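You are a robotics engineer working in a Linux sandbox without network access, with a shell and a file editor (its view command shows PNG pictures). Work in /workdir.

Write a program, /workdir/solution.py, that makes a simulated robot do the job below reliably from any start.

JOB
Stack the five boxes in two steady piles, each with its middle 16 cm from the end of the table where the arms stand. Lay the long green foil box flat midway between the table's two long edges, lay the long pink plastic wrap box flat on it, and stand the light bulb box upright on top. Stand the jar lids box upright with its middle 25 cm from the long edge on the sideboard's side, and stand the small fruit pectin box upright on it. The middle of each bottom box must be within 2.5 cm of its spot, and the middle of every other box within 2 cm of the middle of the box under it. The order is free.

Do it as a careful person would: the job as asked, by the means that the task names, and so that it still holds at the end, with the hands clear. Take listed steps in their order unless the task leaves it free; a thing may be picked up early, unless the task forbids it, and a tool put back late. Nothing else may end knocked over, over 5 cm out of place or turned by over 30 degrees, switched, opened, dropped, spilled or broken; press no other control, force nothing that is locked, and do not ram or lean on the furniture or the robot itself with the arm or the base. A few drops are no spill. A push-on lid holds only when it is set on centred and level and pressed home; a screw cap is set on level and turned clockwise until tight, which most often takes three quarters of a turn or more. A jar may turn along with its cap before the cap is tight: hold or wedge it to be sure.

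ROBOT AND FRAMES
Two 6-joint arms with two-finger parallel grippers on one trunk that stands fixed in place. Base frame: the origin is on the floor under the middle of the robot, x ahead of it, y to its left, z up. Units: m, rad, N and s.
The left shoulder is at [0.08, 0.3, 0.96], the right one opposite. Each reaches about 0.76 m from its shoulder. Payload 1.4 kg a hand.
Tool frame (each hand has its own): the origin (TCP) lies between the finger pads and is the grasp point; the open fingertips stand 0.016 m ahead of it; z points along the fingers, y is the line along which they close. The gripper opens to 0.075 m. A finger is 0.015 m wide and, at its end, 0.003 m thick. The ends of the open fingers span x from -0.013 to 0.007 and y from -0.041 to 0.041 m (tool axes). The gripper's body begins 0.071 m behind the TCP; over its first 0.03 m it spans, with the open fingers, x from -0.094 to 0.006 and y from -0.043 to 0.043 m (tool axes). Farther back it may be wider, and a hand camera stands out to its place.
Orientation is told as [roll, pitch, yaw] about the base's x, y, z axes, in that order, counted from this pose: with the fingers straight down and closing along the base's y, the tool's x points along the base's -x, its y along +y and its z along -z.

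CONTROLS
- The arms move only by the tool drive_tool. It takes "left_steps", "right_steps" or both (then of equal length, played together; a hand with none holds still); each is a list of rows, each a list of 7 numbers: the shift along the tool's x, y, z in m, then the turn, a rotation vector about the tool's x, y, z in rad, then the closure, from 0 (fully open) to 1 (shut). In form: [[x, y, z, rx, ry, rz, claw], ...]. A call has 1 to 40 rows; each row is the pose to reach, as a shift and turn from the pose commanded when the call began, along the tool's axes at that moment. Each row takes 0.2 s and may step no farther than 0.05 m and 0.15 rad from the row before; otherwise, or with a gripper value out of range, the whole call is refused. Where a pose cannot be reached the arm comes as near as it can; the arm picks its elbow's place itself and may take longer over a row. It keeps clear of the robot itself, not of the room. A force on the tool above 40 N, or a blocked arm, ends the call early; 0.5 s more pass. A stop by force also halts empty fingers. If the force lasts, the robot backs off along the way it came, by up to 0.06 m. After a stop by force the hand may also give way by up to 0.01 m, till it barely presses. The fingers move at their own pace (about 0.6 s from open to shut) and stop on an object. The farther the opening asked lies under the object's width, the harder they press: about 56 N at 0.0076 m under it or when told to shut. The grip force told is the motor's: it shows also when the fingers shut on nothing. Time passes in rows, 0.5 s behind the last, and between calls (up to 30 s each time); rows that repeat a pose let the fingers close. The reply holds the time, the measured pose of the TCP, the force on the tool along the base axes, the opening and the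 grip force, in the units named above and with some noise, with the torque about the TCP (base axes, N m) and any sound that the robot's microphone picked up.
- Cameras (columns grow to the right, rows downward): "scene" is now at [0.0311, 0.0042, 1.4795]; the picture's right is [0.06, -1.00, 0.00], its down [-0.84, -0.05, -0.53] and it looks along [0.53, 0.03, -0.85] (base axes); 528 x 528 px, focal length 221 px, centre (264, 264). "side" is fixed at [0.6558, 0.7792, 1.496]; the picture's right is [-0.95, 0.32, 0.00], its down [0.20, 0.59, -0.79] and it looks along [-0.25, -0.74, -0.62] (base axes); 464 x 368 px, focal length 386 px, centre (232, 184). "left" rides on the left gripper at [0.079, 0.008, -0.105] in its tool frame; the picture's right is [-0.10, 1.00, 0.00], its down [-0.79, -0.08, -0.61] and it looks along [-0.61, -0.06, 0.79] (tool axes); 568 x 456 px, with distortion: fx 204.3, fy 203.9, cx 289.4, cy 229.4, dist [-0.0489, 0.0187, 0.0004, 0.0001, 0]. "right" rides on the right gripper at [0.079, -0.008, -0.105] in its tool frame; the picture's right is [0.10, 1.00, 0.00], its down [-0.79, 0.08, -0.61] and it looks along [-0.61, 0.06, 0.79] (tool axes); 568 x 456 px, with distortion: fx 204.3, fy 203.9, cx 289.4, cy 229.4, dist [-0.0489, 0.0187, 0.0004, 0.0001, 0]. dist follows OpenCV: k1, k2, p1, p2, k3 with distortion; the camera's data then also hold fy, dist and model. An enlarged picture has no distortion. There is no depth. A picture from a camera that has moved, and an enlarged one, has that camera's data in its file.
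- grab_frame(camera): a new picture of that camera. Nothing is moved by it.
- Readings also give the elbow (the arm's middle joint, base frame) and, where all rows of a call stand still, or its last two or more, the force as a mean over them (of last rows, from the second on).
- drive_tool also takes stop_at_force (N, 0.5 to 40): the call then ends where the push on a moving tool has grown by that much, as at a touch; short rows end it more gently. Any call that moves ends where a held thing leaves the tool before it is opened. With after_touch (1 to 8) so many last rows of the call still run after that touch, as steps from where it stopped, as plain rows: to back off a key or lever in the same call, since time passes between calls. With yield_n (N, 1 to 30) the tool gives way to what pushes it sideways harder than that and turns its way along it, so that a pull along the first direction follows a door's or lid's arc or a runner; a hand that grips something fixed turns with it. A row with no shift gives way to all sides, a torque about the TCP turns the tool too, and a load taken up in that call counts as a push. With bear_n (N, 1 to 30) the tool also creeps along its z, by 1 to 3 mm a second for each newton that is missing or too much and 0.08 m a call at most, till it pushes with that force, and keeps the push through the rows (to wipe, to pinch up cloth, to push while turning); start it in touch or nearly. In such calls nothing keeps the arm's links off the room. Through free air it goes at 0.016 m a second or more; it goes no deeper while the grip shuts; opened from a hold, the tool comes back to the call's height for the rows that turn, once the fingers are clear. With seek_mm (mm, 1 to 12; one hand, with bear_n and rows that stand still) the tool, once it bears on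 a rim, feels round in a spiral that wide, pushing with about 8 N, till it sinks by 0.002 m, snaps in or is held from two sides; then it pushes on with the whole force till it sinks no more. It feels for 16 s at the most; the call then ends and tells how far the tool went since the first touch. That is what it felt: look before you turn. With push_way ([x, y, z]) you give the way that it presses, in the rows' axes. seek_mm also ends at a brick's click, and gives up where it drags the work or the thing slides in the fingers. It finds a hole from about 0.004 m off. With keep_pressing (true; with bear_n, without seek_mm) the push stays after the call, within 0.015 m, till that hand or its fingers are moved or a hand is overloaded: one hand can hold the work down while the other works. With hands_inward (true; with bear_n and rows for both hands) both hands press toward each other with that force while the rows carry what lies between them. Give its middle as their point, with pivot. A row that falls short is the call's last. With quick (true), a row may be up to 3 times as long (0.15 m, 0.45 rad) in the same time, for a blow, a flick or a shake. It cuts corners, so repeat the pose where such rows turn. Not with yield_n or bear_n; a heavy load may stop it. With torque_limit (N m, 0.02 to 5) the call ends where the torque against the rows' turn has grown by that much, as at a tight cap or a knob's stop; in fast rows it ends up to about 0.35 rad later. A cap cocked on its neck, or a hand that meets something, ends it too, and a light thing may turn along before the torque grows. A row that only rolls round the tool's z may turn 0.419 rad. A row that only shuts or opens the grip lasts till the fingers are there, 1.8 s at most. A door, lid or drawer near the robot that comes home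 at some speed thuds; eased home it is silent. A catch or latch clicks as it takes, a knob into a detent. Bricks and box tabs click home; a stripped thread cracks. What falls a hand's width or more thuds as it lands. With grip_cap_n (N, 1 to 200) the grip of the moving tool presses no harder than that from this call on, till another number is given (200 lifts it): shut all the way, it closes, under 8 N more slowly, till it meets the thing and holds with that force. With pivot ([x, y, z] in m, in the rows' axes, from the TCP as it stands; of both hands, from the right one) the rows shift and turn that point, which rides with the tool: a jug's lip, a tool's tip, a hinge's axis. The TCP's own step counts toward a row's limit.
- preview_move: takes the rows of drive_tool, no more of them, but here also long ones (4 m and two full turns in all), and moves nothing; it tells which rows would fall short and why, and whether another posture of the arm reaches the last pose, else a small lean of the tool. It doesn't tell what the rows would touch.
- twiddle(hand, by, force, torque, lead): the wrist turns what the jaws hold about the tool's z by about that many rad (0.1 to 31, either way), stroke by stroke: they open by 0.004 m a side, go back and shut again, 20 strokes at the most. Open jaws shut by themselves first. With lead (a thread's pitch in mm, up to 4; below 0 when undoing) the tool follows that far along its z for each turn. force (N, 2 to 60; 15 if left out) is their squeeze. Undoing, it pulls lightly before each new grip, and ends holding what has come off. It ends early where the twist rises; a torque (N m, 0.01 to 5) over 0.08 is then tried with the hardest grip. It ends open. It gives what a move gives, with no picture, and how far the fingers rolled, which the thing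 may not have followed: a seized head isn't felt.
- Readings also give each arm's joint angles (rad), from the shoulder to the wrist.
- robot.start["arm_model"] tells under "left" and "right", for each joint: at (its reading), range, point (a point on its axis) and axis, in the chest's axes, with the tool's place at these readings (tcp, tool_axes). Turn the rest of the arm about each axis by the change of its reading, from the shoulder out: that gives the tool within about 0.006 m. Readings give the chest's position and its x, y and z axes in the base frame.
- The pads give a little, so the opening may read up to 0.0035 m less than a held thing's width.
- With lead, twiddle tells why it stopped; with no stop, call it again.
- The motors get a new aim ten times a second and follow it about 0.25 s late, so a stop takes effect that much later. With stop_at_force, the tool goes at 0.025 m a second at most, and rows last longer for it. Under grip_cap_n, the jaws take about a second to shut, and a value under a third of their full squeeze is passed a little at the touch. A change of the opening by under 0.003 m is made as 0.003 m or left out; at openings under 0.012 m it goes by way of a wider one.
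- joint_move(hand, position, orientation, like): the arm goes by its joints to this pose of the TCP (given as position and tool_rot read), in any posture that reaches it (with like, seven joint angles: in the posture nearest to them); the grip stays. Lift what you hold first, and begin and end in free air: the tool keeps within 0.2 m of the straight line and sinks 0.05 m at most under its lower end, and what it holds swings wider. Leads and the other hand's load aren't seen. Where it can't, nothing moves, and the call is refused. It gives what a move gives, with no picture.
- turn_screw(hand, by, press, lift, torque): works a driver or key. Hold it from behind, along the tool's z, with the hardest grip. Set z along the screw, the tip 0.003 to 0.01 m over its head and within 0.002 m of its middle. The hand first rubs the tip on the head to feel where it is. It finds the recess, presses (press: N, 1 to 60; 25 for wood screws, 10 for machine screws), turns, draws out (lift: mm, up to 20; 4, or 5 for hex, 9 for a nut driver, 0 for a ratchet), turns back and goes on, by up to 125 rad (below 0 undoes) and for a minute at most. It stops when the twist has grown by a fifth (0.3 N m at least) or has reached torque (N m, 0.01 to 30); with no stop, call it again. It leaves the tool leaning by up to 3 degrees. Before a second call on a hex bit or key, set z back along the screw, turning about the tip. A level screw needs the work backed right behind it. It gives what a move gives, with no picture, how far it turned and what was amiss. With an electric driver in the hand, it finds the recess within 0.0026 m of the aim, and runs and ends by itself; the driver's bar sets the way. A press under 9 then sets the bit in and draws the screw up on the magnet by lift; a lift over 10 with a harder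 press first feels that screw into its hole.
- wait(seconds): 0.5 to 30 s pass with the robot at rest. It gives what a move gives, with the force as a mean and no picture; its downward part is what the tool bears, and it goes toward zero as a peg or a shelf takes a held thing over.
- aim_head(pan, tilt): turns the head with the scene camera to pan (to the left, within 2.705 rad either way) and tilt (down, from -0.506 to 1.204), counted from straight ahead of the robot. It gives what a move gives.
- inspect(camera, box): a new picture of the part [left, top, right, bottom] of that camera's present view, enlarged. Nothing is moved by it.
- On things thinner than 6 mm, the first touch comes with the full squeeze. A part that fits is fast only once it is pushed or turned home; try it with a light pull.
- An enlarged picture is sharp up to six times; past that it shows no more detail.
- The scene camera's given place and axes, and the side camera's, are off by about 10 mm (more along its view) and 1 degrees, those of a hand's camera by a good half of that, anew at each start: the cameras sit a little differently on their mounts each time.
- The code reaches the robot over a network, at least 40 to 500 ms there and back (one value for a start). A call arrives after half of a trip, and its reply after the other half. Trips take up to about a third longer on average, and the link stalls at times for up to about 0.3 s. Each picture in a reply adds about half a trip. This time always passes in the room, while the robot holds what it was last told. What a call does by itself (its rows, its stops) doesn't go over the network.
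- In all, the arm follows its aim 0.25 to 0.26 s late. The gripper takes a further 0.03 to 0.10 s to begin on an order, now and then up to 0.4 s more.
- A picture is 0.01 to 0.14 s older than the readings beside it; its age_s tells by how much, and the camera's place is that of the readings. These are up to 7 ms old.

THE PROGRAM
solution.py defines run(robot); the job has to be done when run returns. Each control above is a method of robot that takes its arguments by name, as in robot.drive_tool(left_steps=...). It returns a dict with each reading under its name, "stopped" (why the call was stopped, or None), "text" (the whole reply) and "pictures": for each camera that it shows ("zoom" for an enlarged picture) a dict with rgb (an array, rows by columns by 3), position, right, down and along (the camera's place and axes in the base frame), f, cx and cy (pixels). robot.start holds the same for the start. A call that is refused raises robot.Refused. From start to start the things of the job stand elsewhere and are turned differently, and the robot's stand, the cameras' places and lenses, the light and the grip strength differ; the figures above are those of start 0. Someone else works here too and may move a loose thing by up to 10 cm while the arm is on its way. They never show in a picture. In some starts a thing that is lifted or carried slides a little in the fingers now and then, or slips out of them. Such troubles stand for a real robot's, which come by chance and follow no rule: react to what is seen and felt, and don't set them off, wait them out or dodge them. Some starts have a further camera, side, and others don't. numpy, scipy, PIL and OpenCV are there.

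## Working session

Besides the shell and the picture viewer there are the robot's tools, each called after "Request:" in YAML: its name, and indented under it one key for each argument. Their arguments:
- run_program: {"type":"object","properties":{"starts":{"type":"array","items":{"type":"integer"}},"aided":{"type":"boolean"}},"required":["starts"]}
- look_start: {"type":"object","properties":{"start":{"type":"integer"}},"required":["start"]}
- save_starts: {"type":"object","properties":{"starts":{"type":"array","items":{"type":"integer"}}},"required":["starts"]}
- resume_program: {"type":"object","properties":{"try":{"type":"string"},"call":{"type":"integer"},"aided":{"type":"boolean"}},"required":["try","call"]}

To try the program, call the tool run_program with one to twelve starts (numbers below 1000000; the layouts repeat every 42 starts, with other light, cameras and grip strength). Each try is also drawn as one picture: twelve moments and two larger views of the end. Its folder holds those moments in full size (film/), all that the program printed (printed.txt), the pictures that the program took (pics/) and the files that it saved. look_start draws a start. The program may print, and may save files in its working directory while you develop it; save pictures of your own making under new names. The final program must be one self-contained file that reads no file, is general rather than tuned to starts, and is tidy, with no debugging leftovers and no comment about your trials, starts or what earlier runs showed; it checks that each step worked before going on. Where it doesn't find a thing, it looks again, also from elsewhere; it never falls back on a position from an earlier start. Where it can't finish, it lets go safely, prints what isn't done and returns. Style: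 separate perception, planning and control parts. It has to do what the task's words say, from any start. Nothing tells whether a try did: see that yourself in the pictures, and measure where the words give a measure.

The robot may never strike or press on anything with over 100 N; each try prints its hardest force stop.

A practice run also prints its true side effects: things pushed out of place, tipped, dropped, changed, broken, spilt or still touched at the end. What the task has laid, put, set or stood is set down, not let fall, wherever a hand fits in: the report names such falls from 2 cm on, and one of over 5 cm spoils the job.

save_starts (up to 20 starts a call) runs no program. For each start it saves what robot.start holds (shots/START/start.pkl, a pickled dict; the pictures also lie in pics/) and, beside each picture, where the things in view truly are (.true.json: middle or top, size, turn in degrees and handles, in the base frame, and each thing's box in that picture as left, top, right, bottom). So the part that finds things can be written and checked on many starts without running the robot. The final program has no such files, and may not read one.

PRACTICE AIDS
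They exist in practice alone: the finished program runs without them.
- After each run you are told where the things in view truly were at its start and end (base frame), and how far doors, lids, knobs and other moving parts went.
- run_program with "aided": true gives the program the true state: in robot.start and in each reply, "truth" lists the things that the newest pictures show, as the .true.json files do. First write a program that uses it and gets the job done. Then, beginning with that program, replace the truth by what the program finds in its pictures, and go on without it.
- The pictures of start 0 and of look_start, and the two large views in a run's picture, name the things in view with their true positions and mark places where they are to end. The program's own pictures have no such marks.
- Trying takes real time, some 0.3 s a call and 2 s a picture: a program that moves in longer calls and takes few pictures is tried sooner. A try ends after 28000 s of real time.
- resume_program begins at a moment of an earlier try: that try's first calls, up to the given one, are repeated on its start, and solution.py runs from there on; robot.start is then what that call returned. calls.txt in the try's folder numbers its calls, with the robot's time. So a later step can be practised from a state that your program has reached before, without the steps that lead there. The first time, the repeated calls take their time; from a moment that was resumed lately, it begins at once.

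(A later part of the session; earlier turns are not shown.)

```bash
cd /workdir; cat src/e_plan.py
```

```text
# ======================================================================================
# Planning
# ======================================================================================

LIFT = 0.025        # how high a box is carried over the table, and one long box over the other
CROSSING = 0.04     # how high a tall one, which the fingers hold deeper, is carried over other boxes
PASSING = 0.035     # how far a box keeps from the others on its way
VIEW_BACK = 0.05    # how much farther back than need be a hand takes its first look
CROWDED = 0.018     # the gap beside a long box under which a finger does not safely fit

# Centres and half sizes of what is to be kept clear of: the robot's shelf in the base frame;
# the table, the chairs' backs and the tableware from the middle of the table's near end.
SHELF = ((0.03, 0.0, 0.84), (0.13, 0.42, 0.05))
FURNITURE = {
    'table': ((0.85, 0.0, -0.1), (0.85, 0.48, 0.1)),
    'left chairs': ((0.85, 0.9, -0.2), (0.7, 0.14, 0.42)),
    'right chairs': ((0.85, -0.9, -0.2), (0.7, 0.14, 0.42)),
    'tableware': ((0.9, 0.0, 0.1), (0.28, 0.13, 0.13)),
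}


@dataclass
class Move:
    """One box's way from where it is to a target pose."""
    name: str
    side: str
    grasp: np.ndarray       # the tool in the box's frame
    back: float             # how far behind that, along the fingers, they are clear of the box
    opening: float
    target: np.ndarray
    cost: float


class Drag(Move):
    """A move in which the box stays on the table and follows the fingertips that press on its top."""


def shortfall(value, wanted, least):
    """A cost that is nil from the wanted value up, one at the least value, and endless under it."""
    return np.where(value < least, np.inf, np.clip((wanted - value) / (wanted - least), 0, 1) ** 2)


def carrying_height(name, target):
    """How high over its target a box is brought in."""
    return LIFT if name in LONG or bottom_of(name, target) < TABLE_HEIGHT + 0.012 else CROSSING


def clearance(T, balls, obstacles):
    """How far balls that ride with the tool keep from all obstacles."""
    centres = apply(T, balls[:, :3])
    return np.min([(box_distance(centres, U, half) - balls[:, 3]).min(axis=-1) for U, half in obstacles], axis=0)


def rises(T, balls, obstacles):
    """By how much ways of tool poses must rise for balls in the tool's frame to pass all obstacles.

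    Near its ends a way need not keep much farther from an obstacle than the end itself does.
    """
    centres, rise = apply(T, balls[:, :3]), np.zeros(T.shape[:-2])
    way = way_lengths(pose(axes(T), place(T) * [1, 1, 0]))
    for U, half in obstacles:
        first, last = (box_distance(centres[0, [0, -1]], U, half) - balls[:, 3]).min(axis=1)
        margin = np.minimum(PASSING, np.minimum(first + 0.3 * way, last + 0.3 * (way[:, -1:] - way)) - 0.001)
        near = box_distance(place(T) * [1, 1, 0] + place(U) * UP, U, half) < 0.3
        reach, points = balls[:, 3] + margin[near][:, None], centres[near]
        gap = np.maximum(box_distance(points * [1, 1, 0] + place(U) * UP, U, half), 0)
        height = U[2, 3] + np.abs(U[2, :3]) @ half + np.sqrt(np.maximum(reach ** 2 - gap ** 2, 0))
        rise[near] = np.maximum(rise[near], ((height - points[..., 2]) * (gap < reach)).max(axis=1))
    return rise


@cache
def grasps_of(half, askew):
    """Tool poses that fit round a level box of these half sizes, with their back-offs and costs.

    Askew ones reach farther: they lean or are turned, and line the box up as the fingers close.
    """
    long = half[0] > 0.1
    offsets = np.array([0, 0.02, 0.035, 0.05, 0.08, 0.11] if long else [0, 0.012, 0.025, 0.04])
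    offsets = offsets[offsets < half[0] - 0.017]
    depths = np.minimum((0.038, 0.028, 0.018, 0.008), 2 * half[2] - np.array((0.03, 0.03, 0.037, 0.037)))
    leans, skews = np.radians((range(-16, 17, 4), range(-20, 21, 5)) if askew else ([0], [0]))
    flip, tilt, offset, depth, lean, skew = grid(
        (0, np.pi), np.radians(np.arange(-60, 61, 10 if askew else 5)), np.union1d(-offsets, offsets),
        np.unique(depths if askew else depths[:3]), leans, skews)
    grasp = pose(turn(2, flip) @ turn(1, tilt) @ TOOL_DOWN, np.stack([offset, 0 * offset, half[2] - depth], axis=1))
    middle = place(backed(grasp, (depth / np.cos(tilt) - 0.016) / 2))
    grasp = pivoted(middle, np.stack([0 * lean] * 3 + [lean, 0 * lean, skew], axis=1)) @ grasp
    back = (depth + 0.034) / np.cos(tilt)
    cost = ((tilt / 0.7) ** 2 + (offset / (0.035 if long else 0.025)) ** 2 + 60 * (depths.max() - depth)
            + (lean / 0.1) ** 2 + (skew / 0.2) ** 2)
    fingers = np.vstack(gripper_parts(min(FULL_OPENING, 2 * half[1] + 0.03))[:2])
    fits = np.ones(len(grasp), bool)
    for share in (0, 0.3, 0.6):
        fits[fits] = clearance(backed(grasp[fits], share * back[fits]), fingers, [(np.eye(4), half)]) > 0.002
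    return grasp[fits], back[fits], cost[fits]


class Layout(Scene):
    """Where the table and the boxes are, or would be, and what that means for the job."""

    def __init__(self, things):
        super().__init__(things)
        self.end = pose(axes(things['table']), place(things['table'] @ pose(p=-HALF['table'] * [1, 0, 0])))
        self.end[2, 3] = TABLE_HEIGHT

    def changed(self, name, T):
        return Layout(self.things | {name: T})

    def obstacles(self, without=None, sunk=0.0):
        """Poses and half sizes of what the robot must keep clear of.

        What the box that is left out passes low over may be sunk a little.
        """
        low = LONG if without in LONG else ()
        return ([(pose(p=SHELF[0]), SHELF[1])]
                + [(self.end @ pose(p=centre - sunk * UP), half) for centre, half in FURNITURE.values()]
                + [(shifted(T, -sunk * (name in low) * UP), HALF[name])
                   for name, T in self.boxes.items() if name != without])

    def goal(self, name):
        """Where a box belongs: on its support as that stands, or else as that is to stand."""
        support = SUPPORT[name]
        if support == 'table':
            return self.end @ pose(p=(FROM_END, FROM_RIGHT_EDGE[name] - HALF['table'][1], HALF[name][2]))
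        under = self.boxes[support] if self.is_placed(support) else self.goal(support)
        return levelled(name, under, top_of(support, under))

    def is_placed(self, name, leniency=1.0):
        support = SUPPORT[name]
        if name not in self.boxes or support != 'table' and not self.is_placed(support):
            return False
        T = self.boxes[name]
        miss = place(inv(self.goal(name)) @ T)
        allowed = (0.02, 0.02) if support == 'table' else (0.015, 0.6 * HALF[support][1])
        return T[2, 2] > np.cos(0.12) and abs(miss[2]) < 0.012 and norm(miss[:2] / allowed) < leniency

    def unplaced(self):
        return [name for name in BOXES if not self.is_placed(name)]

    def in_the_way(self, name):
        """Boxes that lie on this one, or on or close beside its goal."""
        goal = self.goal(name)
        return self.resting_on(name) + [
            other for other, U in self.boxes.items() if other != name and not self.is_placed(other)
            and gap_between(name, goal, other, U) < 0.022]


class Planner:
    """Chooses moves, grasps and ways from the belief; it moves nothing."""

    def __init__(self, belief):
        self.belief, self.rng = belief, np.random.default_rng(0)
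        self.variety = 0.0      # random cost on grasps, so that one that has failed is not chosen for ever

    def layout(self):
        return Layout(self.belief.things())

    # ---- what is possible

    def strain(self, side, T):
        """The cost of holding the tool at these poses; endless where the arm cannot."""
        q, spare = self.belief.joints_for(side, T)
        return shortfall(spare, 0.02, 0.003) + shortfall(self.belief.arms[side].room(q), 0.15, 0.035)

    def body_clearance(self, side, T, obstacles):
        """The clearance of the gripper's body, its camera and the forearm."""
        arm = self.belief.arms[side]
        links, radii = link_balls(arm.chain(arm.inverse(T)[0])[0])
        forearm = np.min([box_distance(links[1], U, half).min(axis=-1) for U, half in obstacles], axis=0) - radii[0]
        return np.minimum(forearm, clearance(T, np.vstack(gripper_parts(0)[2:]), obstacles))

    def tightness(self, side, name, layout, tools, back):
        """The cost of passing between the grip and its back-off pose, and the best opening for it."""
        way = backed(tools[:, None], back[:, None] * [0, 0.3, 0.6, 1])
        own, others = [(layout.boxes[name], HALF[name])], layout.obstacles(without=name)
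        cost = 3 * shortfall(self.body_clearance(side, way, own).min(axis=1), 0.018, 0.006)
        cost += 3 * shortfall(self.body_clearance(side, way, others).min(axis=1), 0.025, 0.008)
        width = 2 * resting_frame(name, layout.boxes[name])[1][1]
        openings = sorted({min(FULL_OPENING, width + extra) for extra in (0.03, 0.02, 0.014, 0.01)}, reverse=True)
        costs = []
        for opening in openings:
            fingers = np.vstack(gripper_parts(opening)[:2])
            costs.append(3 * shortfall(clearance(way[:, :3], fingers, own).min(axis=1), 0.008, 0.002)
                         + 3 * shortfall(clearance(way[:, :3], fingers, others).min(axis=1), 0.012, -0.001))
        return cost + np.min(costs, axis=0), np.array(openings)[np.argmin(costs, axis=0)]

    # ---- grasps

    @staticmethod
    def grasps(name, T, askew):
        """Ways to take a box by its broad sides: tool poses in its frame, back-offs and costs."""
        frame, half = resting_frame(name, T)
        grasp, back, cost = grasps_of(tuple(half), askew)
        return frame @ grasp, back, cost

    def lifted(self, side, T):
        """Tool poses just above the given ones: straight up, or drawn in a little where the arm is short."""
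        inward = unit((self.belief.arms[side].base - place(T)) * [1, 1, 0])
        straight = shifted(T, LIFT * UP)
        short = self.belief.joints_for(side, straight)[1] < 0.008
        return shifted(straight, 0.012 * inward * short[..., None])

    def _transfers(self, side, name, layout, targets, askew):
        """The best move with one hand to each target."""
        T = layout.boxes[name]
        grasp, back, cost = self.grasps(name, T, askew)
        cost = cost + 2 * self.strain(side, T @ grasp) + self.variety * self.rng.random(len(cost))
        grasp, back, cost = (a[np.isfinite(cost)] for a in (grasp, back, cost))
        if not len(cost):
            return
        cost += self.strain(side, backed(T @ grasp, back + 0.01)) + self.strain(side, self.lifted(side, T @ grasp))
        for target in targets:
            tools = target @ grasp
            turning = norm(rotvec(axes(target) @ axes(T).T))
            above = shifted(tools, carrying_height(name, target) * UP)
            total = (cost + 2 * self.strain(side, tools) + self.strain(side, above)
                     + self.strain(side, backed(tools, back)) + (0.1 * turning if turning < 2.6 else np.inf))
            order, best = np.argsort(total)[:min(np.isfinite(total).sum(), 600)], None
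            for batch in np.array_split(order, len(order) // 40 + 1):
                if not len(batch) or best and total[batch[0]] >= best.cost - 0.3:
                    break
                taking, openings = self.tightness(side, name, layout, T @ grasp[batch], back[batch])
                leaving, _ = self.tightness(side, name, layout.changed(name, target), tools[batch], back[batch])
                costs = total[batch] + taking + leaving
                k = costs.argmin()
                if costs[k] < (best.cost if best else np.inf):
                    i = batch[k]
                    best = Move(name, side, grasp[i], back[i], openings[k], target, costs[k])
            if best:
                yield best

    def _with_flight(self, move, layout):
        start = self.lifted(move.side, layout.boxes[move.name] @ move.grasp)
        goal = shifted(move.target @ move.grasp, carrying_height(move.name, move.target) * UP)
        _, cost = self.flight(move.side, move.name, layout, inv(move.grasp), start, goal)
        return replace(move, cost=move.cost + cost)

    def transfer(self, name, layout, target, askew=True):
        """The best move that brings a box to a pose, or to that pose turned end for end; or None."""
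        targets = [target, pose(turn(2, np.pi) @ axes(target), place(target))]
        best, least = None, np.inf
        for crooked in (False, True) if askew else (False,):
            moves = [move for side in SIDES for move in self._transfers(side, name, layout, targets, crooked)]
            for move in sorted(moves, key=lambda move: move.cost):
                if move.cost < least - 0.5:
                    move = self._with_flight(move, layout)
                    if move.cost < least:
                        best, least = move, move.cost
            if least < 7:
                break
        return best

    def drag(self, name, layout):
        """If a low box lies too close beside another to be gripped: the move that draws it away. Else None."""
        T = layout.boxes[name]
        frame, half = resting_frame(name, T)
        target = max((shifted(T, way * (T @ frame)[:3, 1]) for way in (-0.05, 0.05)),
                     key=lambda U: layout.gap_round(name, U))
        if not (half[2] <= half[1] and layout.support_under(name, T) == 'table' and layout.is_over_table(target)
                and layout.gap_round(name, T) < CROWDED < layout.gap_round(name, target)):
            return None
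        flip, tilt, offset = grid((0, np.pi), np.radians(np.arange(-40, 41, 5)), np.linspace(-0.04, 0.04, 5))
        tips = pose(turn(2, flip) @ turn(1, tilt) @ TOOL_DOWN, np.outer(offset, (1, 0, 0)) + half * UP)
        grasp, back, drags = frame @ backed(tips, 0.018), 0.02, []
        tools = backed(np.array([T, target])[:, None, None] @ grasp, np.array([[0.0], [back]]))
        for side in SIDES:
            clear = self.body_clearance(side, tools, layout.obstacles())
            cost = ((self.strain(side, tools) + shortfall(clear, 0.025, 0.008)).sum(axis=(0, 1))
                    + (tilt / 0.7) ** 2 + (offset / 0.035) ** 2)
            drags.append(Drag(name, side, grasp[cost.argmin()], back, half[1], target, cost.min()))
        return min((drag for drag in drags if np.isfinite(drag.cost)), key=lambda drag: drag.cost, default=None)

    # ---- the ends of a move, as things stand

    def hover(self, side, standoff):
        """The pose from which a hand takes its first look at a box."""
        options = backed(standoff, VIEW_BACK * np.array([1, 0.7, 0.4, 0.2]))
        clear = self.way_clearance(side, options, self.layout().obstacles())
        return options[np.argmin(self.strain(side, options) + shortfall(clear, 0.03, 0) + 0.3 * np.arange(4))]

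    def can_enter(self, move):
        """Whether the fingers still have room round the box."""
        tool = self.belief.thing(move.name) @ move.grasp
< truncated lines 287-297 >
...outer(lowest_point(name, target) - lowest_point(name, boxes), UP))
        down = shifted(boxes, shifts) @ inv(target) @ tools
        up = shifted(down, height * UP)
        clear = self.body_clearance(side, down, self.layout().obstacles(without=name))
        cost = (0.3 * (self.strain(side, up) + self.strain(side, down)) + shortfall(clear, 0.01, 0.002)
                + np.abs(swing) / 0.05 + inward / 0.004)
        return up[cost.argmin()] if np.isfinite(cost.min()) else None

    def tug(self, side, away_from, way):
        """The tool pose that takes a held box a short way from a point, clear of the other boxes."""
        name, layout = self.belief.held_by(side), self.layout()
        headings = turn(2, np.arange(16) * np.pi / 8)[:, :, 0]
        tools = shifted(self.belief.hand(side), way * headings)
        boxes = tools @ self.belief.in_hand(name)
        gaps = [gap_between(name, boxes, other, U) for other, U in layout.boxes.items() if other != name]
        clear = np.min([self.way_clearance(side, tools, layout.obstacles(without=name)), *gaps], axis=0)
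        cost = (self.strain(side, tools) + 3 * shortfall(clear, 0.025, 0.0)
                + headings @ unit(away_from - place(layout.boxes[name])))
        return tools[cost.argmin()] if np.isfinite(cost.min()) else self.belief.hand(side)

    def peeling(self, side, point, height):
        """The tool pose that raises a held box to this height at its end near a point, and the rest less."""
        name, hand = self.belief.held_by(side), self.belief.hand(side)
        swing, rise = grid(np.radians(np.arange(-16, 17, 2)), np.arange(0, height, 0.005))
        tools = shifted(hand @ pose(turn(1, swing)), np.outer(rise, UP))
        boxes, corner = tools @ self.belief.in_hand(name), SKELETON[name]
        corner = corner[norm(apply(self.belief.thing(name), corner) - point).argmin()]
        lack = np.maximum(TABLE_HEIGHT + height - apply(boxes, corner[None])[:, 0, 2], 0)
        cost = (self.strain(side, tools) + shortfall(lowest_point(name, boxes) - TABLE_HEIGHT, 0.025, 0.01)
                + lack / 0.005 + rise / 0.05)
        return tools[cost.argmin()]

    def release(self, side, name):
        """The opening with which to let go of a box, and how far the fingers then have to back off."""
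        tool, layout = self.belief.hand(side), self.layout()
        depth = top_of(name, layout.boxes[name]) - tool[2, 3]
        back = (max(depth, 0) + 0.034) / max(-tool[2, 2], 0.5)
        return self.tightness(side, name, layout, tool[None], np.array([back]))[1][0], back

    def way_back(self, side, way):
        """The pose behind the present one, along the fingers as nearly as the arm can."""
        hand = self.belief.hand(side)
        middles = apply(inv(hand), np.array([place(T) for T in self.belief.things().values()]))
        off_centre = middles[norm(middles * [0.3, 1, 0.5]).argmin(), 1]
        goal = hand @ pose(p=(0, off_centre * (abs(off_centre) < 0.008), -way))
        along, swing = grid(np.arange(-0.03, 0.031, 0.01), np.arange(-0.3, 0.31, 0.05))
        options = goal @ pose(turn(1, swing), along[:, None] * [1, 0, 0])
        sinking = np.maximum(goal[2, 3] - options[:, 2, 3], 0)
        cost = self.strain(side, options) + np.abs(swing) / 0.1 + np.abs(along) / 0.01 + sinking / 0.002
        return options[cost.argmin()]

    # ---- the order of work

    def spots(self, name, layout):
        """Free poses on the table where a box could wait, the handiest first."""
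        T, long = layout.boxes[name], name in LONG
        frame = resting_frame(name, T)[0]
        heading = (inv(layout.end) @ T @ frame)[:3, 0]
        x, y, yaw, upright = grid(np.arange(0.07 if not long else 0.11, 0.24 if long else 0.19, 0.02),
                                  np.arange(-0.4, 0.401, 0.02), (0, np.arctan2(heading[1], heading[0])), (1, 0))
        lying = np.where(upright[:, None, None], np.eye(4), inv(frame))
        height = np.where(upright, HALF[name][2], resting_frame(name, T)[1][2])
        spots = layout.end @ pose(turn(2, yaw), np.stack([x, y, height], axis=1)) @ lying
        spots = spots[(upright == 1) | (T[2, 2] < 0.9)]
        around = [(other, U) for other, U in layout.boxes.items() if other != name]
        around += [(other, layout.goal(other)) for other in layout.unplaced()
                   if SUPPORT[other] == 'table' and other != name]
        gap = np.min([gap_between(name, spots, other, U) for other, U in around], axis=0)
        reach = np.min([norm(place(spots)[:, :2] - arm.base[:2]) for arm in self.belief.arms.values()], axis=0)
        way = 5 * norm(place(spots) - place(T)) + 3 * norm(place(spots) - place(layout.goal(name)))
        crookedness = 1 - np.abs((inv(layout.end) @ spots)[:, 0, 0]) + 3 * (1 - spots[:, 2, 2])
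        cost = 4 * shortfall(gap, 0.06, 0.024) + way + (np.maximum(np.abs(reach - 0.4), 0.04) / 0.08) ** 2 + crookedness
        return best_distinct(spots[np.isfinite(cost)], -cost[np.isfinite(cost)], 10, 0.035)

    def refuges(self, name, origin):
        """Where a held box can be set down at short notice."""
        layout, below = self.layout(), levelled(name, self.belief.thing(name), TABLE_HEIGHT)
        nearby = [below, origin] if layout.is_over_table(below) else [origin]
        return [U for U in nearby + self.spots(name, layout) if layout.is_free(name, U)]

    def detour(self, mover, name, layout):
        """A move that sets one box aside, and its cost together with that of then placing the named box."""
        best = None, np.inf
        for rank, spot in enumerate(self.spots(mover, layout)):
            move = self.transfer(mover, layout, spot)
            if move and distance(move.target, layout.boxes[mover]) > 0.025:
                after = layout.changed(mover, move.target)
                free = Layout({n: T for n, T in after.things.items() if n not in after.in_the_way(name)})
                onward = self.transfer(name, free, after.goal(name), askew=False)
                cost = move.cost + (onward.cost if onward else 40) + 0.3 * rank
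                best = min(best, (move, cost), key=lambda option: option[1])
                if best[1] < 9 + rank:
                    break
        return best

    def next_move(self, name):
        """The next step towards having a box in its place, or None."""
        layout = self.layout()
        if not len(self.grasps(name, layout.boxes[name], askew=False)[0]):
            return None
        blockers = layout.in_the_way(name)
        if blockers:
            blocker = layout.uppermost(blockers[0])
            return self.drag(blocker, layout) or self.detour(blocker, name, layout)[0]
        if drag := self.drag(name, layout):
            return drag
        direct = self.transfer(name, layout, layout.goal(name), askew=SUPPORT[name] == 'table')
        options = [(direct, direct.cost)] if direct else []
        movers = [name] + [other for other in layout.unplaced() if other != name and other in layout.boxes
                           and min(gap_between(name, T, other, layout.boxes[other])
                                   for T in (layout.boxes[name], layout.goal(name))) < 0.15]
        for mover in movers:
            if min((cost for _, cost in options), default=np.inf) > 10:
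                move, cost = self.detour(layout.uppermost(mover), name, layout)
                options.append((move, 0.7 * cost + 1))
        return min(options, key=lambda option: option[1])[0]

    def correction(self, name):
        """A move that sets right a box that has come down only just within bounds, or None."""
        layout = self.layout()
        if layout.is_placed(name) and not layout.is_placed(name, leniency=0.7) and not layout.resting_on(name):
            return self.transfer(name, layout, layout.goal(name), askew=False)
        return None

    # ---- ways

    def line(self, side, goal):
        """Joint readings along the straight way to a true pose, or None."""
        start = self.belief.hand(side)
        steps = int(way_lengths(np.array([start, goal]))[-1] / 0.01) + 2
        q, spare = self.belief.joints_for(side, between(start, goal, np.linspace(0, 1, steps)[1:]))
        reachable = spare[-1] > 0.0005 and self.belief.arms[side].room(q[-1]) > 0.01
        return np.vstack([self.belief.joints[side], q]) if reachable else None

    def way_clearance(self, side, T, obstacles):
        """The clearance of an arm with its fingers as they are."""
        fingers = np.vstack(gripper_parts(self.belief.opening[side])[:2])
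        return np.minimum(clearance(T, fingers, obstacles), self.body_clearance(side, T, obstacles))

    def _joint_way(self, side, goal, boldness):
        """A way through joint space that rises after the start and before the goal."""
        arm, stops = self.belief.arms[side], [self.belief.joints[side], goal]
        detours = [end + boldness * self.rng.normal((0, -0.35, 0, 0, 0, 0), (0.15, 0.2, 0.3, 0.3, 0.1, 0.1))
                   for end in stops]
        stops[1:1] = [np.clip(q, arm.range[:, 0] + 0.2, arm.range[:, 1] - 0.08)
                      for q in detours if boldness and self.rng.random() < 0.7]
        legs = [np.linspace(a, b, int(norm(b - a) / 0.06) + 2)[1:] for a, b in zip(stops, stops[1:])]
        return np.vstack([stops[0], *legs])

    def route(self, side, goal, margin):
        """Joint readings along which an empty hand goes high and clear to a true pose, or None."""
        obstacles, end = self.layout().obstacles(), self.belief.joints_for(side, goal)[0]
        best, best_cost, best_lack = None, np.inf, np.inf
        for attempt in range(400):
            q = self._joint_way(side, end, min(attempt / 20, self.rng.uniform(0.0, 1.3)))
            T = self.belief.hand(side, q=q)
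            way, lowness = way_lengths(T), np.clip((0.95 - place(T)[1:, 2]) / 0.05, 0, 1)
            cost = way[-1] + 4 * norm(np.diff(place(T)[:, :2], axis=0)) @ lowness
            if cost < best_cost:
                clear = self.way_clearance(side, T, obstacles)
                wanted = np.minimum(margin, np.minimum(clear[0] + 0.2 * way, clear[-1] + 0.2 * (way[-1] - way)))
                lack = np.max(wanted - clear)
                if cost + 60 * lack < best_cost and (clear > wanted - 0.4 * np.abs(wanted) - 0.002).all():
                    best, best_cost, best_lack = q, cost + 60 * lack, lack
            if attempt >= 40 and best_lack < 0.002 + attempt * 3e-5:
                break
        return best

    def _flights(self, side, name, layout, in_hand, start, goal, shapes):
        """For each shape of a way over the table: the lowest tool poses that are clear, and their cost."""
        s = np.linspace(0, 1, 31)
        bends = np.einsum('nk,mkj->mnj', np.sin(np.pi * np.outer(s, (1, 2, 3))), shapes[:, :6].reshape(-1, 3, 2))
        begin = np.clip(shapes[:, 6:7], 0, 0.6)
        turned = np.clip((s - begin) / (np.clip(shapes[:, 7:], begin + 0.4, 1) - begin), 0, 1)
        T = pose(axes(between(start, goal, turned)), place(between(start, goal, s)))
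        T[..., :2, 3] += bends
        T[:, 1:-1, 2, 3] = low = min(start[2, 3], goal[2, 3])
        balls = np.vstack([*gripper_parts(2 * HALF[name].min()),
                           np.pad(apply(in_hand, SKELETON[name]), ((0, 0), (0, 1)))])
        heights = T[..., 2, 3] + rises(T, balls, layout.obstacles(without=name, sunk=PASSING - 0.8 * LIFT))
        T[:, 1:-1, 2, 3] = np.minimum(np.maximum.accumulate(heights, axis=1),
                                      np.maximum.accumulate(heights[:, ::-1], axis=1)[:, ::-1])[:, 1:-1]
        off_table = (np.abs(place(inv(layout.things['table']) @ T @ in_hand)) - HALF['table'])[..., :2].max(axis=-1)
        risk = np.clip((T[..., 2, 3] - low) / 0.06, 0, 1) + 2 * np.clip(1 + off_table / 0.05, 0, 1)
        q, spare = self.belief.joints_for(side, T[:, 1:-1])
        lack = np.maximum(0.003 - spare, 0) + 0.1 * np.maximum(0.03 - self.belief.arms[side].room(q), 0)
        lack = lack.max(axis=1) + 0.1 * (np.abs(np.diff(q, axis=1)).max(axis=(1, 2)) > 0.7)
        steps = np.diff(way_lengths(T), axis=1)
        return T, np.sum(steps * (1 + 2 * (risk[:, 1:] + risk[:, :-1])), axis=1), lack

    def flight(self, side, name, layout, in_hand, start, goal):
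        """Tool poses that carry a box low, round the others or else over them, or None; and their cost."""
        shapes, spread = np.array([[0.0] * 7 + [1.0]]), np.array([0.07, 0.07, 0.04, 0.04, 0.02, 0.02, 0.4, 0.4])
        direct = distance(start, goal) + 4 * abs(goal[2, 3] - start[2, 3])
        for round_ in range(5):
            T, cost, lack = self._flights(side, name, layout, in_hand, start, goal, shapes)
            best = np.argmin(cost + 200 * lack + 5 * (lack > 0))
            if not lack[best] and cost[best] < direct + 0.05 + 0.1 * round_:
                break
            shapes = np.vstack([shapes[best], self.rng.normal(shapes[best], 0.6 ** round_ * spread, (20, 8))])
        return (None, np.inf) if lack[best] else (T[best], cost[best])

    def carrying_route(self, side, goal):
        """Joint readings that bring a held box towards a tool pose, and whether they go all the way.

        They end before a climb that is not close by, so that the box can be looked at while it is low.
        """
        belief, name = self.belief, self.belief.held_by(side)
        T = self.flight(side, name, self.layout(), belief.in_hand(name), belief.hand(side), goal)[0]
        if T is None:
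            return None, True
        climb = np.argmax(T[:, 2, 3] > T[0, 2, 3] + 0.025)
        whole = way_lengths(T)[max(climb - 1, 0)] < 0.05
        T = T if whole else T[:climb]
        legs = [between(A, B, np.linspace(0, 1, int(distance(A, B) / 0.015) + 2)[1:]) for A, B in zip(T, T[1:])]
        return np.vstack([belief.joints[side], belief.joints_for(side, np.concatenate(legs))[0]]), whole

    def viewpoints(self, side, earlier):
        """High poses from which a hand's camera sees the boxes, those most unlike earlier ones first."""
        belief, layout, sign = self.belief, self.layout(), 1 if side == 'left' else -1
        draws = self.rng.uniform((0.25, 0.0, 0.97, -0.7, -0.9, -1.5), (0.6, 0.42, 1.06, 0.7, 0.1, 1.5), (1500, 6))
        T = tool_pose(draws[:, :3] * [1, sign, 1], draws[:, 3:])
        T = T[self.strain(side, T) < 0.1]
        T = T[self.way_clearance(side, T, layout.obstacles()) > 0.08]
        sights = np.array([place(layout.boxes.get(name, layout.goal(name))) for name in BOXES])
        X = apply(inv(T @ belief.mount[side]), sights)
        shown = ((np.abs(X[..., 0]) < 1.05 * X[..., 2]) & (X[..., 1] < -0.1 * np.abs(X[..., 2]))
                 & (X[..., 1] > -0.85 * X[..., 2])).sum(axis=1)
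        q = belief.joints_for(side, T)[0]
        unlike = np.min([norm((q - other) * [1, 1, 1, 1, 1.5, 0.5]) for other in earlier], axis=0) if earlier else 0
        return T[np.argsort(-np.minimum(shown, 3 if earlier else 5) - unlike)[:5]]
```

```bash
cd /workdir; cat src/f_control.py
```

```text
# ======================================================================================
# Control
# ======================================================================================

FAST, STEADY, SLOW = 0.026, 0.016, 0.007      # way per row, in m
GRIP_FORCE = {'foil': 35, 'wrap': 35, 'lids': 22, 'pectin': 18, 'bulbs': 12}
TOUCH_FORCE = 18
MOST_MOVES = 12         # for the sake of one box
MOST_SETBACKS = 6


class Trouble(Exception):
    """A step did not work; the job looks again and plans anew."""


class Slip(Trouble):
    """A box has slid in the fingers, or out of them; the same move may well work next time."""


def resampled(q, lengths, at):
    return np.stack([np.interp(at, lengths, joint) for joint in q.T], axis=1)


class Arm:
    """Drives one arm, aiming each joint ahead by as much as its friction and the load hold it back."""

    FRICTION = np.array([0.0035, 0.009, 0.008, 0.005, 0.005, 0.004])     # rad
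    GIVE = np.array([0.0125, 0.0125, 0.0125, 0.1, 0.1, 0.1])             # rad per N m

    def __init__(self, robot, belief, side):
        self.robot, self.belief, self.side, self.model = robot, belief, side, belief.arms[side]
        sign = 1 if side == 'left' else -1
        self.parked = tool_pose((0.2, sign * 0.52, 1.04), (0, -0.1, sign * 1.0))
        self.aim, self.closure, self.trim = self.reading(), 0.0, np.zeros(6)

    def reading(self):
        return self.model.forward(self.belief.joints[self.side])

    def _drive(self, aims, **options):
        steps = inv(self.aim) @ aims
        rows = np.column_stack([place(steps), rotvec(axes(steps)), np.full(len(aims), self.closure)])
        try:
            reply = self.robot.drive_tool(**{self.side + '_steps': rows.tolist()}, **options)
        except self.robot.Refused as refusal:
            raise Trouble(f'a move was refused: {refusal}') from refusal
        self.belief.read(reply)
        self.aim = self.reading() if reply['stopped'] else aims[-1]
        return not reply['stopped']

    def _balanced(self, q):
        """The aims at which the joints would rest at these readings if they had no friction."""
        return q + self.trim - self.GIVE * (self.belief.torques(self.side, q) - self.model.torques(q))

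    def follow(self, way, pace, free=True, **options):
        """Pass through joint readings, gently at both ends. Returns whether nothing stopped the arm."""
        q = resampled(way, np.arange(len(way)), np.linspace(0, len(way) - 1, 8 * len(way)))
        q, now = self._balanced(q), self.model.inverse(self.aim)[0]
        leads = [now - q[0]]
        for step in np.diff(q, axis=0):
            leads.append(np.clip(leads[-1] + 4 * step, -self.FRICTION, self.FRICTION))
        q = q + leads
        lengths = way_lengths(self.model.forward(q)) + 1e-9 * np.arange(len(q))
        ends = np.linspace(0, lengths[-1], int(lengths[-1] / min(37 * pace, 0.6)) + 2)
        for start, end in zip(ends, ends[1:]):
            count = int((end - start) / pace) + 3
            speeds = np.minimum(np.minimum(np.arange(count) + 1, count - np.arange(count)), 3)
            at = start + (end - start) * np.cumsum(speeds) / speeds.sum()
            if not self._drive(self.model.forward(resampled(q, lengths, at)), **options):
                return False
        if free:
            self.trim = np.clip(self.trim + 0.5 * (way[-1] - self.belief.joints[self.side]), -0.025, 0.025)
        return True

    def lower_aim(self, by):
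        self._drive(shifted(self.aim, np.outer([0.5, 1], -by * UP)))

    def draw(self, shift):
        """Move a hand that presses on something along it, and once more by what friction has held it back."""
        goal = place(self.reading()) + shift
        for _ in range(2):
            rest = (goal - place(self.reading())) * [1, 1, 0]
            self._drive(shifted(self.aim, np.outer(np.linspace(0, 1, 9)[1:], rest)))

    def sink(self):
        """Lower the hand until something bears it."""
        for _ in range(60):
            if self.reading()[2, 3] - self.aim[2, 3] < 0.006:
                self.lower_aim(0.005)

    def rest(self, seconds):
        self.belief.read(self.robot.wait(seconds=seconds))

    def relax(self):
        """Stop pushing against whatever the hand touches."""
        self._drive(between(self.aim, self.model.forward(self._balanced(self.belief.joints[self.side])), [0.5, 1]))

    def open(self, opening):
        self.closure = 1 - opening / FULL_OPENING
        self._drive(self.aim[None])

    def grip(self, force):
        """Meet a thing softly, then squeeze."""
        self.closure = 1.0
        for cap in (7, force):
            self._drive(np.array([self.aim] * 3), grip_cap_n=cap)

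    def come_to_rest(self):
        """Take up the parked pose from nearby; this also sets the arm's aim to a known value."""
        try:
            self.belief.read(self.robot.joint_move(
                hand=self.side, position=place(self.parked).tolist(), orientation=tool_rpy(self.parked).tolist()))
            self.aim, self.trim = self.parked, np.zeros(6)
        except self.robot.Refused:
            pass

    def clear_the_view(self):
        """Park without a plan: straight up over all boxes, then aside."""
        start = self.reading()
        raised = between(start, shifted(start, max(0.99 - start[2, 3], 0.01) * UP), np.linspace(0, 1, 10))
        parked = self.model.inverse(self.parked)[0]
        if not (self.follow(self.model.inverse(raised)[0], STEADY)
                and self.follow(np.linspace(self.belief.joints[self.side], parked, 20), FAST)):
            raise Trouble(f'the {self.side} arm cannot leave its place')
        self.come_to_rest()


class Hand:
    """The checked steps by which one hand moves a box."""

    def __init__(self, arm, eyes, planner):
        self.arm, self.eyes, self.planner = arm, eyes, planner
        self.side, self.belief = arm.side, arm.belief
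        self.grip_width = self.grip_depth = 0.0
        self.origin = None      # where the box lay that the hand is moving
        self.way_out = 0.0      # how far the fingers have to back off to be clear of a box

    # ---- moving

    def pose(self):
        return self.belief.hand(self.side)

    def _follow(self, way, pace, **options):
        if way is None:
            raise Trouble(f'the {self.side} hand has no way to where it should go')
        unstopped = self.arm.follow(way, pace, **options)
        self._check_hold()
        return unstopped

    def _check_hold(self):
        held = self.belief.held_by(self.side)
        if held and self.belief.opening[self.side] < self.grip_width - 0.008:
            self.belief.forget(held)
            self.arm.open(min(self.grip_width + 0.012, FULL_OPENING))
            self.way_out = 0.07
            raise Slip(f'the {held} box slipped out of the fingers')

    def travel(self, goal, margin):
        if not self._follow(self.planner.route(self.side, goal, margin), FAST):
            raise Trouble(f'the {self.side} arm met something on its way')

    def reach(self, goal, tolerance=0.002):
        """Go straight to a pose in free air, and correct what the joints leave."""
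        for _ in range(3):
            if distance(self.pose(), goal) > tolerance and not self._follow(self.planner.line(self.side, goal), SLOW):
                raise Trouble(f'the {self.side} hand met something')

    def feel_towards(self, goal):
        """Go straight to a pose, stopping at a touch."""
        return self._follow(self.planner.line(self.side, goal), SLOW, free=False, stop_at_force=TOUCH_FORCE)

    def withdraw(self):
        """Back the open fingers off whatever they are round, and park."""
        if self.way_out:
            way = self.planner.line(self.side, self.planner.way_back(self.side, self.way_out))
            self.way_out = 0.0
            if way is not None:
                self._follow(way, SLOW)
        for margin in (0.05, 0.035, 0.02):
            parked = self.belief.hand(self.side, q=self.arm.model.inverse(self.arm.parked)[0])
            way = self.planner.route(self.side, parked, margin)
            if way is not None and self._follow(way, FAST):
                return self.arm.come_to_rest()
        return self.arm.clear_the_view()

    # ---- looking

    def look_from_above(self, earlier):
        """Take a picture from a new high place."""
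        for goal in self.planner.viewpoints(self.side, earlier):
            way = self.planner.route(self.side, goal, 0.06)
            if way is not None:
                earlier.append(way[-1])
                self._follow(way, FAST)
                return self.eyes.snapshot(self.side)
        raise Trouble(f'the {self.side} hand has no place to look from')

    def calibrate(self):
        """Learn where the hand truly is by looking at its fingers, and at the boxes from several sides."""
        earlier, fitted, mounted = [], 0, self.eyes.calibrate_mount(self.side)
        while (fitted < 4 or not mounted) and len(earlier) < 9:
            sightings = self.eyes.observe(self.look_from_above(earlier), tries=3 if fitted < 2 else 1)
            fitted += sum(s.good for s in sightings.values()) >= 2
            mounted = mounted or self.eyes.calibrate_mount(self.side)
        self.withdraw()

    def confirm(self, name, around=()):
        """Make sure that a box is where it is thought to be, and that those around it have not gone."""
        for view_around in (around, (name, *around)):
            seen, gone = self.eyes.glance(self.side, view_around)
            if name in seen and not gone & set(around):
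                return
        raise Trouble(f'the {min(gone & set(around), default=name)} box is not where it was')

    # ---- taking

    def _at_box(self, move, back=0.0):
        """The tool pose that a move begins with, as its box now lies, drawn back along the fingers."""
        T = self.belief.thing(move.name)
        if distance(self.origin, T) > 0.02:
            raise Trouble(f'the {move.name} box has been moved')
        return backed(T @ move.grasp, back)

    def _approach(self, move):
        """Come down to just above a box, looking at it from two heights."""
        name, self.origin = move.name, self.belief.thing(move.name)
        self.arm.open(move.opening)
        self.travel(self.planner.hover(self.side, self._at_box(move, move.back)), 0.035)
        self.confirm(name)
        self.reach(self._at_box(move, move.back), 0.005)
        self.confirm(name, around=[name])
        if not self.planner.can_enter(move):
            raise Trouble(f'there is no room for the fingers at the {name} box')
        self.reach(self._at_box(move, move.back), 0.003)
        self.way_out = move.back

    def drag(self, move):
        """Press lightly on a box's top and draw it over the table."""
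        name, belief = move.name, self.belief
        self._approach(move)
        if not self._touch_down(self._at_box(move)):
            raise Trouble(f'the fingers did not meet the top of the {name} box')
        self.arm.lower_aim(0.006)
        self.arm.draw(place(move.target) - place(self.origin))
        self.arm.relax()
        belief.put(name, move.target, resting_spread(move.target, 0.012, 0.08))
        self.confirm(name, [name])
        if self.planner.layout().gap_round(name, belief.thing(name)) < CROWDED:
            raise Trouble(f'the {name} box did not follow the fingers')

    def take(self, move):
        """Bring the fingers round a box, look that they are, and grip it."""
        self._approach(move)
        for allowed in (0.006, 0.008, 0.012):
            self.feel_towards(self._at_box(move))
            self.confirm(move.name)
            tool = self._at_box(move)
            if self.pose()[2, 3] - tool[2, 3] < allowed and distance(self.pose(), tool) < 0.015:
                return self._grip(move.name, move.opening)
        raise Trouble(f'the fingers did not get round the {move.name} box')

    def _grip(self, name, opening):
        self.arm.grip(GRIP_FORCE[name])
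        if abs(self.belief.opening[self.side] - 2 * resting_frame(name, self.belief.thing(name))[1][1]) > 0.007:
            self.arm.open(opening)
            raise Trouble(f'the fingers did not close on the {name} box')
        self.origin = self.belief.thing(name)
        self.belief.attach(name, self.side)
        self.grip_width, self.grip_depth = self.belief.opening[self.side], self._depth_on(name)

    def _depth_on(self, name):
        """How far below the box's top the fingers hold it."""
        T = self.belief.thing(name)
        frame, half = resting_frame(name, T)
        return half[2] - place(inv(T @ frame) @ self.pose())[2]

    # ---- carrying and setting down

    def _holding(self, target, height):
        tool = self.planner.holding(self.side, target, height)
        if tool is None:
            raise Trouble(f'the {self.side} hand cannot hold its box over that place')
        return tool

    def _carry_towards(self, tool):
        """Returns whether the hand is there; it stops for a look before a climb."""
        way, whole = self.planner.carrying_route(self.side, tool)
        if not self._follow(way, STEADY):
            raise Trouble(f'the {self.side} arm met something on its way')
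        return whole

    def _drags(self, cloth, way):
        """Whether the placemat follows the held box on a short way."""
        has_moved = self.eyes.watch_cloth(cloth)
        self.reach(self.planner.tug(self.side, cloth, way), 0.008)
        return has_moved()

    def _peel(self, cloth):
        """Raise the box's end in stages, so that a clinging placemat drops off by its own weight."""
        for height in (0.09, 0.11, 0.135):
            self.reach(self.planner.peeling(self.side, cloth, height), 0.01)
            self.arm.rest(15)

    def lift(self, cloth):
        """Raise the gripped box a little, free of the cloth that it may lie on."""
        name = self.belief.held_by(self.side)
        self.reach(self.planner.lifted(self.side, self.pose()), 0.008)
        self.confirm(name, [name])
        lifted = self.pose()
        if cloth is not None and self._drags(cloth, 0.016):
            self.reach(lifted, 0.008)
            self._peel(cloth)
            self.reach(lifted, 0.008)
            self.confirm(name, [name])
            if self._drags(cloth, 0.05):
                raise Trouble(f'a placemat clings to the {name} box')

    def put(self, target, planned):
        """Carry the lifted box to a pose in the planned layout, following its support, and set it down."""
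        belief, planner, name = self.belief, self.planner, self.belief.held_by(self.side)
        support = planned.support_under(name, target)
        around = [name] if support == 'table' else [name, support]

        def goal():
            under = belief.thing(support)
            T = levelled(name, under @ inv(planned.things[support]) @ target, top_of(support, under))
            if distance(T, target) > 0.02 or not planner.layout().is_free(name, T):
                raise Trouble(f'the place for the {name} box has changed')
            return T

        for _ in range(5):
            if self.grip_depth - self._depth_on(name) > max(0.4 * self.grip_depth, 0.008):
                raise Slip(f'the {name} box has slid too far in the fingers')
            there = self._carry_towards(self._holding(goal(), carrying_height(name, target)))
            self.confirm(name, around)
            if there:
                break
        else:
            raise Trouble(f'the {name} box does not get to its place')
        for view_around in ((), around, around):
            self.reach(self._holding(goal(), 0.012), 0.004)
            self.confirm(name, view_around)
            if distance(self.pose(), self._holding(goal(), 0.012)) < 0.012:
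                break
        self.reach(self._holding(goal(), 0.012), 0.003)
        felt = self._touch_down(self._holding(goal(), 0.0))
        self.confirm(name, [name])
        miss = place(belief.thing(name)) - place(goal())
        if abs(miss[2]) > (0.012 if felt else 0.004) or norm(miss[:2]) > 0.015:
            raise Trouble(f'the {name} box does not rest in its place')
        self._let_go()

    def _touch_down(self, tool, beyond=0.012):
        """Lower the hand until it stays well above its aim, which shows that it, or the box in it, rests."""
        self.feel_towards(shifted(tool, -0.004 * UP))
        for aim in np.arange(tool[2, 3] - 0.004, tool[2, 3] - beyond - 0.02, -0.005):
            if self.pose()[2, 3] - aim > 0.011:
                return True
            if self.pose()[2, 3] < tool[2, 3] - beyond:
                break
            self.arm.lower_aim(0.005)
        return False

    def _let_go(self):
        name = self.belief.held_by(self.side)
        self.belief.detach(name, self.planner.layout().floor_under(name, self.belief.thing(name)))
        opening, self.way_out = self.planner.release(self.side, name)
        self.arm.relax()
        self.arm.open(opening)
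        self.eyes.glance(self.side)

    def _put_roughly(self, name, target):
        """Set a box down near a pose, by touch."""
        def is_far():
            return norm(place(target)[:2] - place(self.belief.thing(name))[:2]) > 0.015

        if is_far() and self.planner.layout().room_round(name) < 0.02:
            self.reach(self.planner.lifted(self.side, self.pose()), 0.008)
            self.eyes.glance(self.side, [name])
        for _ in range(3):
            if is_far():
                self._carry_towards(self._holding(target, carrying_height(name, target)))
        self.eyes.glance(self.side, [name])
        self.reach(self._holding(target, 0.006), 0.005)
        self._touch_down(self._holding(target, 0.0), beyond=0.03)
        self._let_go()

    def put_anywhere(self):
        """Be rid of a held box safely: right below, where it came from, or on a free spot."""
        name = self.belief.held_by(self.side)
        for target in self.planner.refuges(name, self.origin):
            with suppress(Trouble):
                self._put_roughly(name, target)
            if not self.belief.held_by(self.side):
                return
        self.arm.sink()
        self._let_go()


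class Job:
    """Looks, plans one move, makes it, and so on until both piles stand or nothing more can be done."""

    def __init__(self, robot):
        self.belief = Belief(robot.start)
        self.eyes, self.planner = Eyes(robot, self.belief), Planner(self.belief)
        self.hands = {side: Hand(Arm(robot, self.belief, side), self.eyes, self.planner) for side in SIDES}
        self.moves, self.setbacks = dict.fromkeys(BOXES, 0), dict.fromkeys(BOXES, 0)

    def prepare(self):
        for hand in self.hands.values():
            hand.arm.clear_the_view()
        if not self.eyes.locate_table():
            raise Trouble('the table was not found')
        self.eyes.survey()
        for hand in self.hands.values():
            hand.calibrate()

    def look_round(self, closely=()):
        """Survey the table, and seek what the head does not see with the hands' cameras."""
        self.eyes.survey(closely)
        for hand in self.hands.values():
            earlier = []
            while self.belief.missing() and len(earlier) < 3:
                self.eyes.search_view(hand.look_from_above(earlier))
            if earlier:
                hand.withdraw()

    def next_move(self):
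        """The first box that can be brought nearer to its place and the move for that, or None."""
        layout = self.planner.layout()
        for name in layout.unplaced():
            if (name in layout.boxes and (SUPPORT[name] == 'table' or layout.is_placed(SUPPORT[name]))
                    and self.moves[name] < MOST_MOVES and self.setbacks[name] < MOST_SETBACKS):
                self.planner.variety = np.clip(self.setbacks[name] - 1, 0, 3)
                move = self.planner.next_move(name)
                if move:
                    return name, move
        return None

    def carry_out(self, name, move):
        """Make one move towards placing the named box, and leave the hand empty and parked, and look again."""
        hand, planned, cloth = self.hands[move.side], self.planner.layout(), self.eyes.cloth_beside(move.name)
        self.moves[name] += 1
        try:
            if isinstance(move, Drag):
                hand.drag(move)
            else:
                hand.take(move)
                hand.lift(cloth)
                hand.put(move.target, planned)
        except Trouble as trouble:
            print(f'Planning anew: {trouble}.')
            self.setbacks[name] += not isinstance(trouble, Slip)
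            if self.belief.held_by(move.side):
                hand.put_anywhere()
        hand.withdraw()
        self.look_round(closely=[move.name])

    def work(self):
        self.prepare()
        self.look_round()
        while step := self.next_move():
            name, move = step
            self.carry_out(name, move)
            if correction := self.planner.correction(name):
                self.carry_out(name, correction)

    def stand_down(self):
        """Set down whatever is held, and take both hands clear."""
        for side, hand in self.hands.items():
            with suppress(Trouble):
                if self.belief.held_by(side):
                    hand.put_anywhere()
                if 'table' in self.belief.anchor:
                    hand.withdraw()

    def unfinished(self):
        return self.planner.layout().unplaced() if 'table' in self.belief.anchor else BOXES


def run(robot):
    job = Job(robot)
    try:
        job.work()
    except Exception as trouble:      # whatever it was, no box may stay in a hand
        print(f'Giving up: {trouble}.')
        job.stand_down()
    undone = job.unfinished()
    print(f'Not in place: {", ".join(undone)}.' if undone else 'Both piles stand.')
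```

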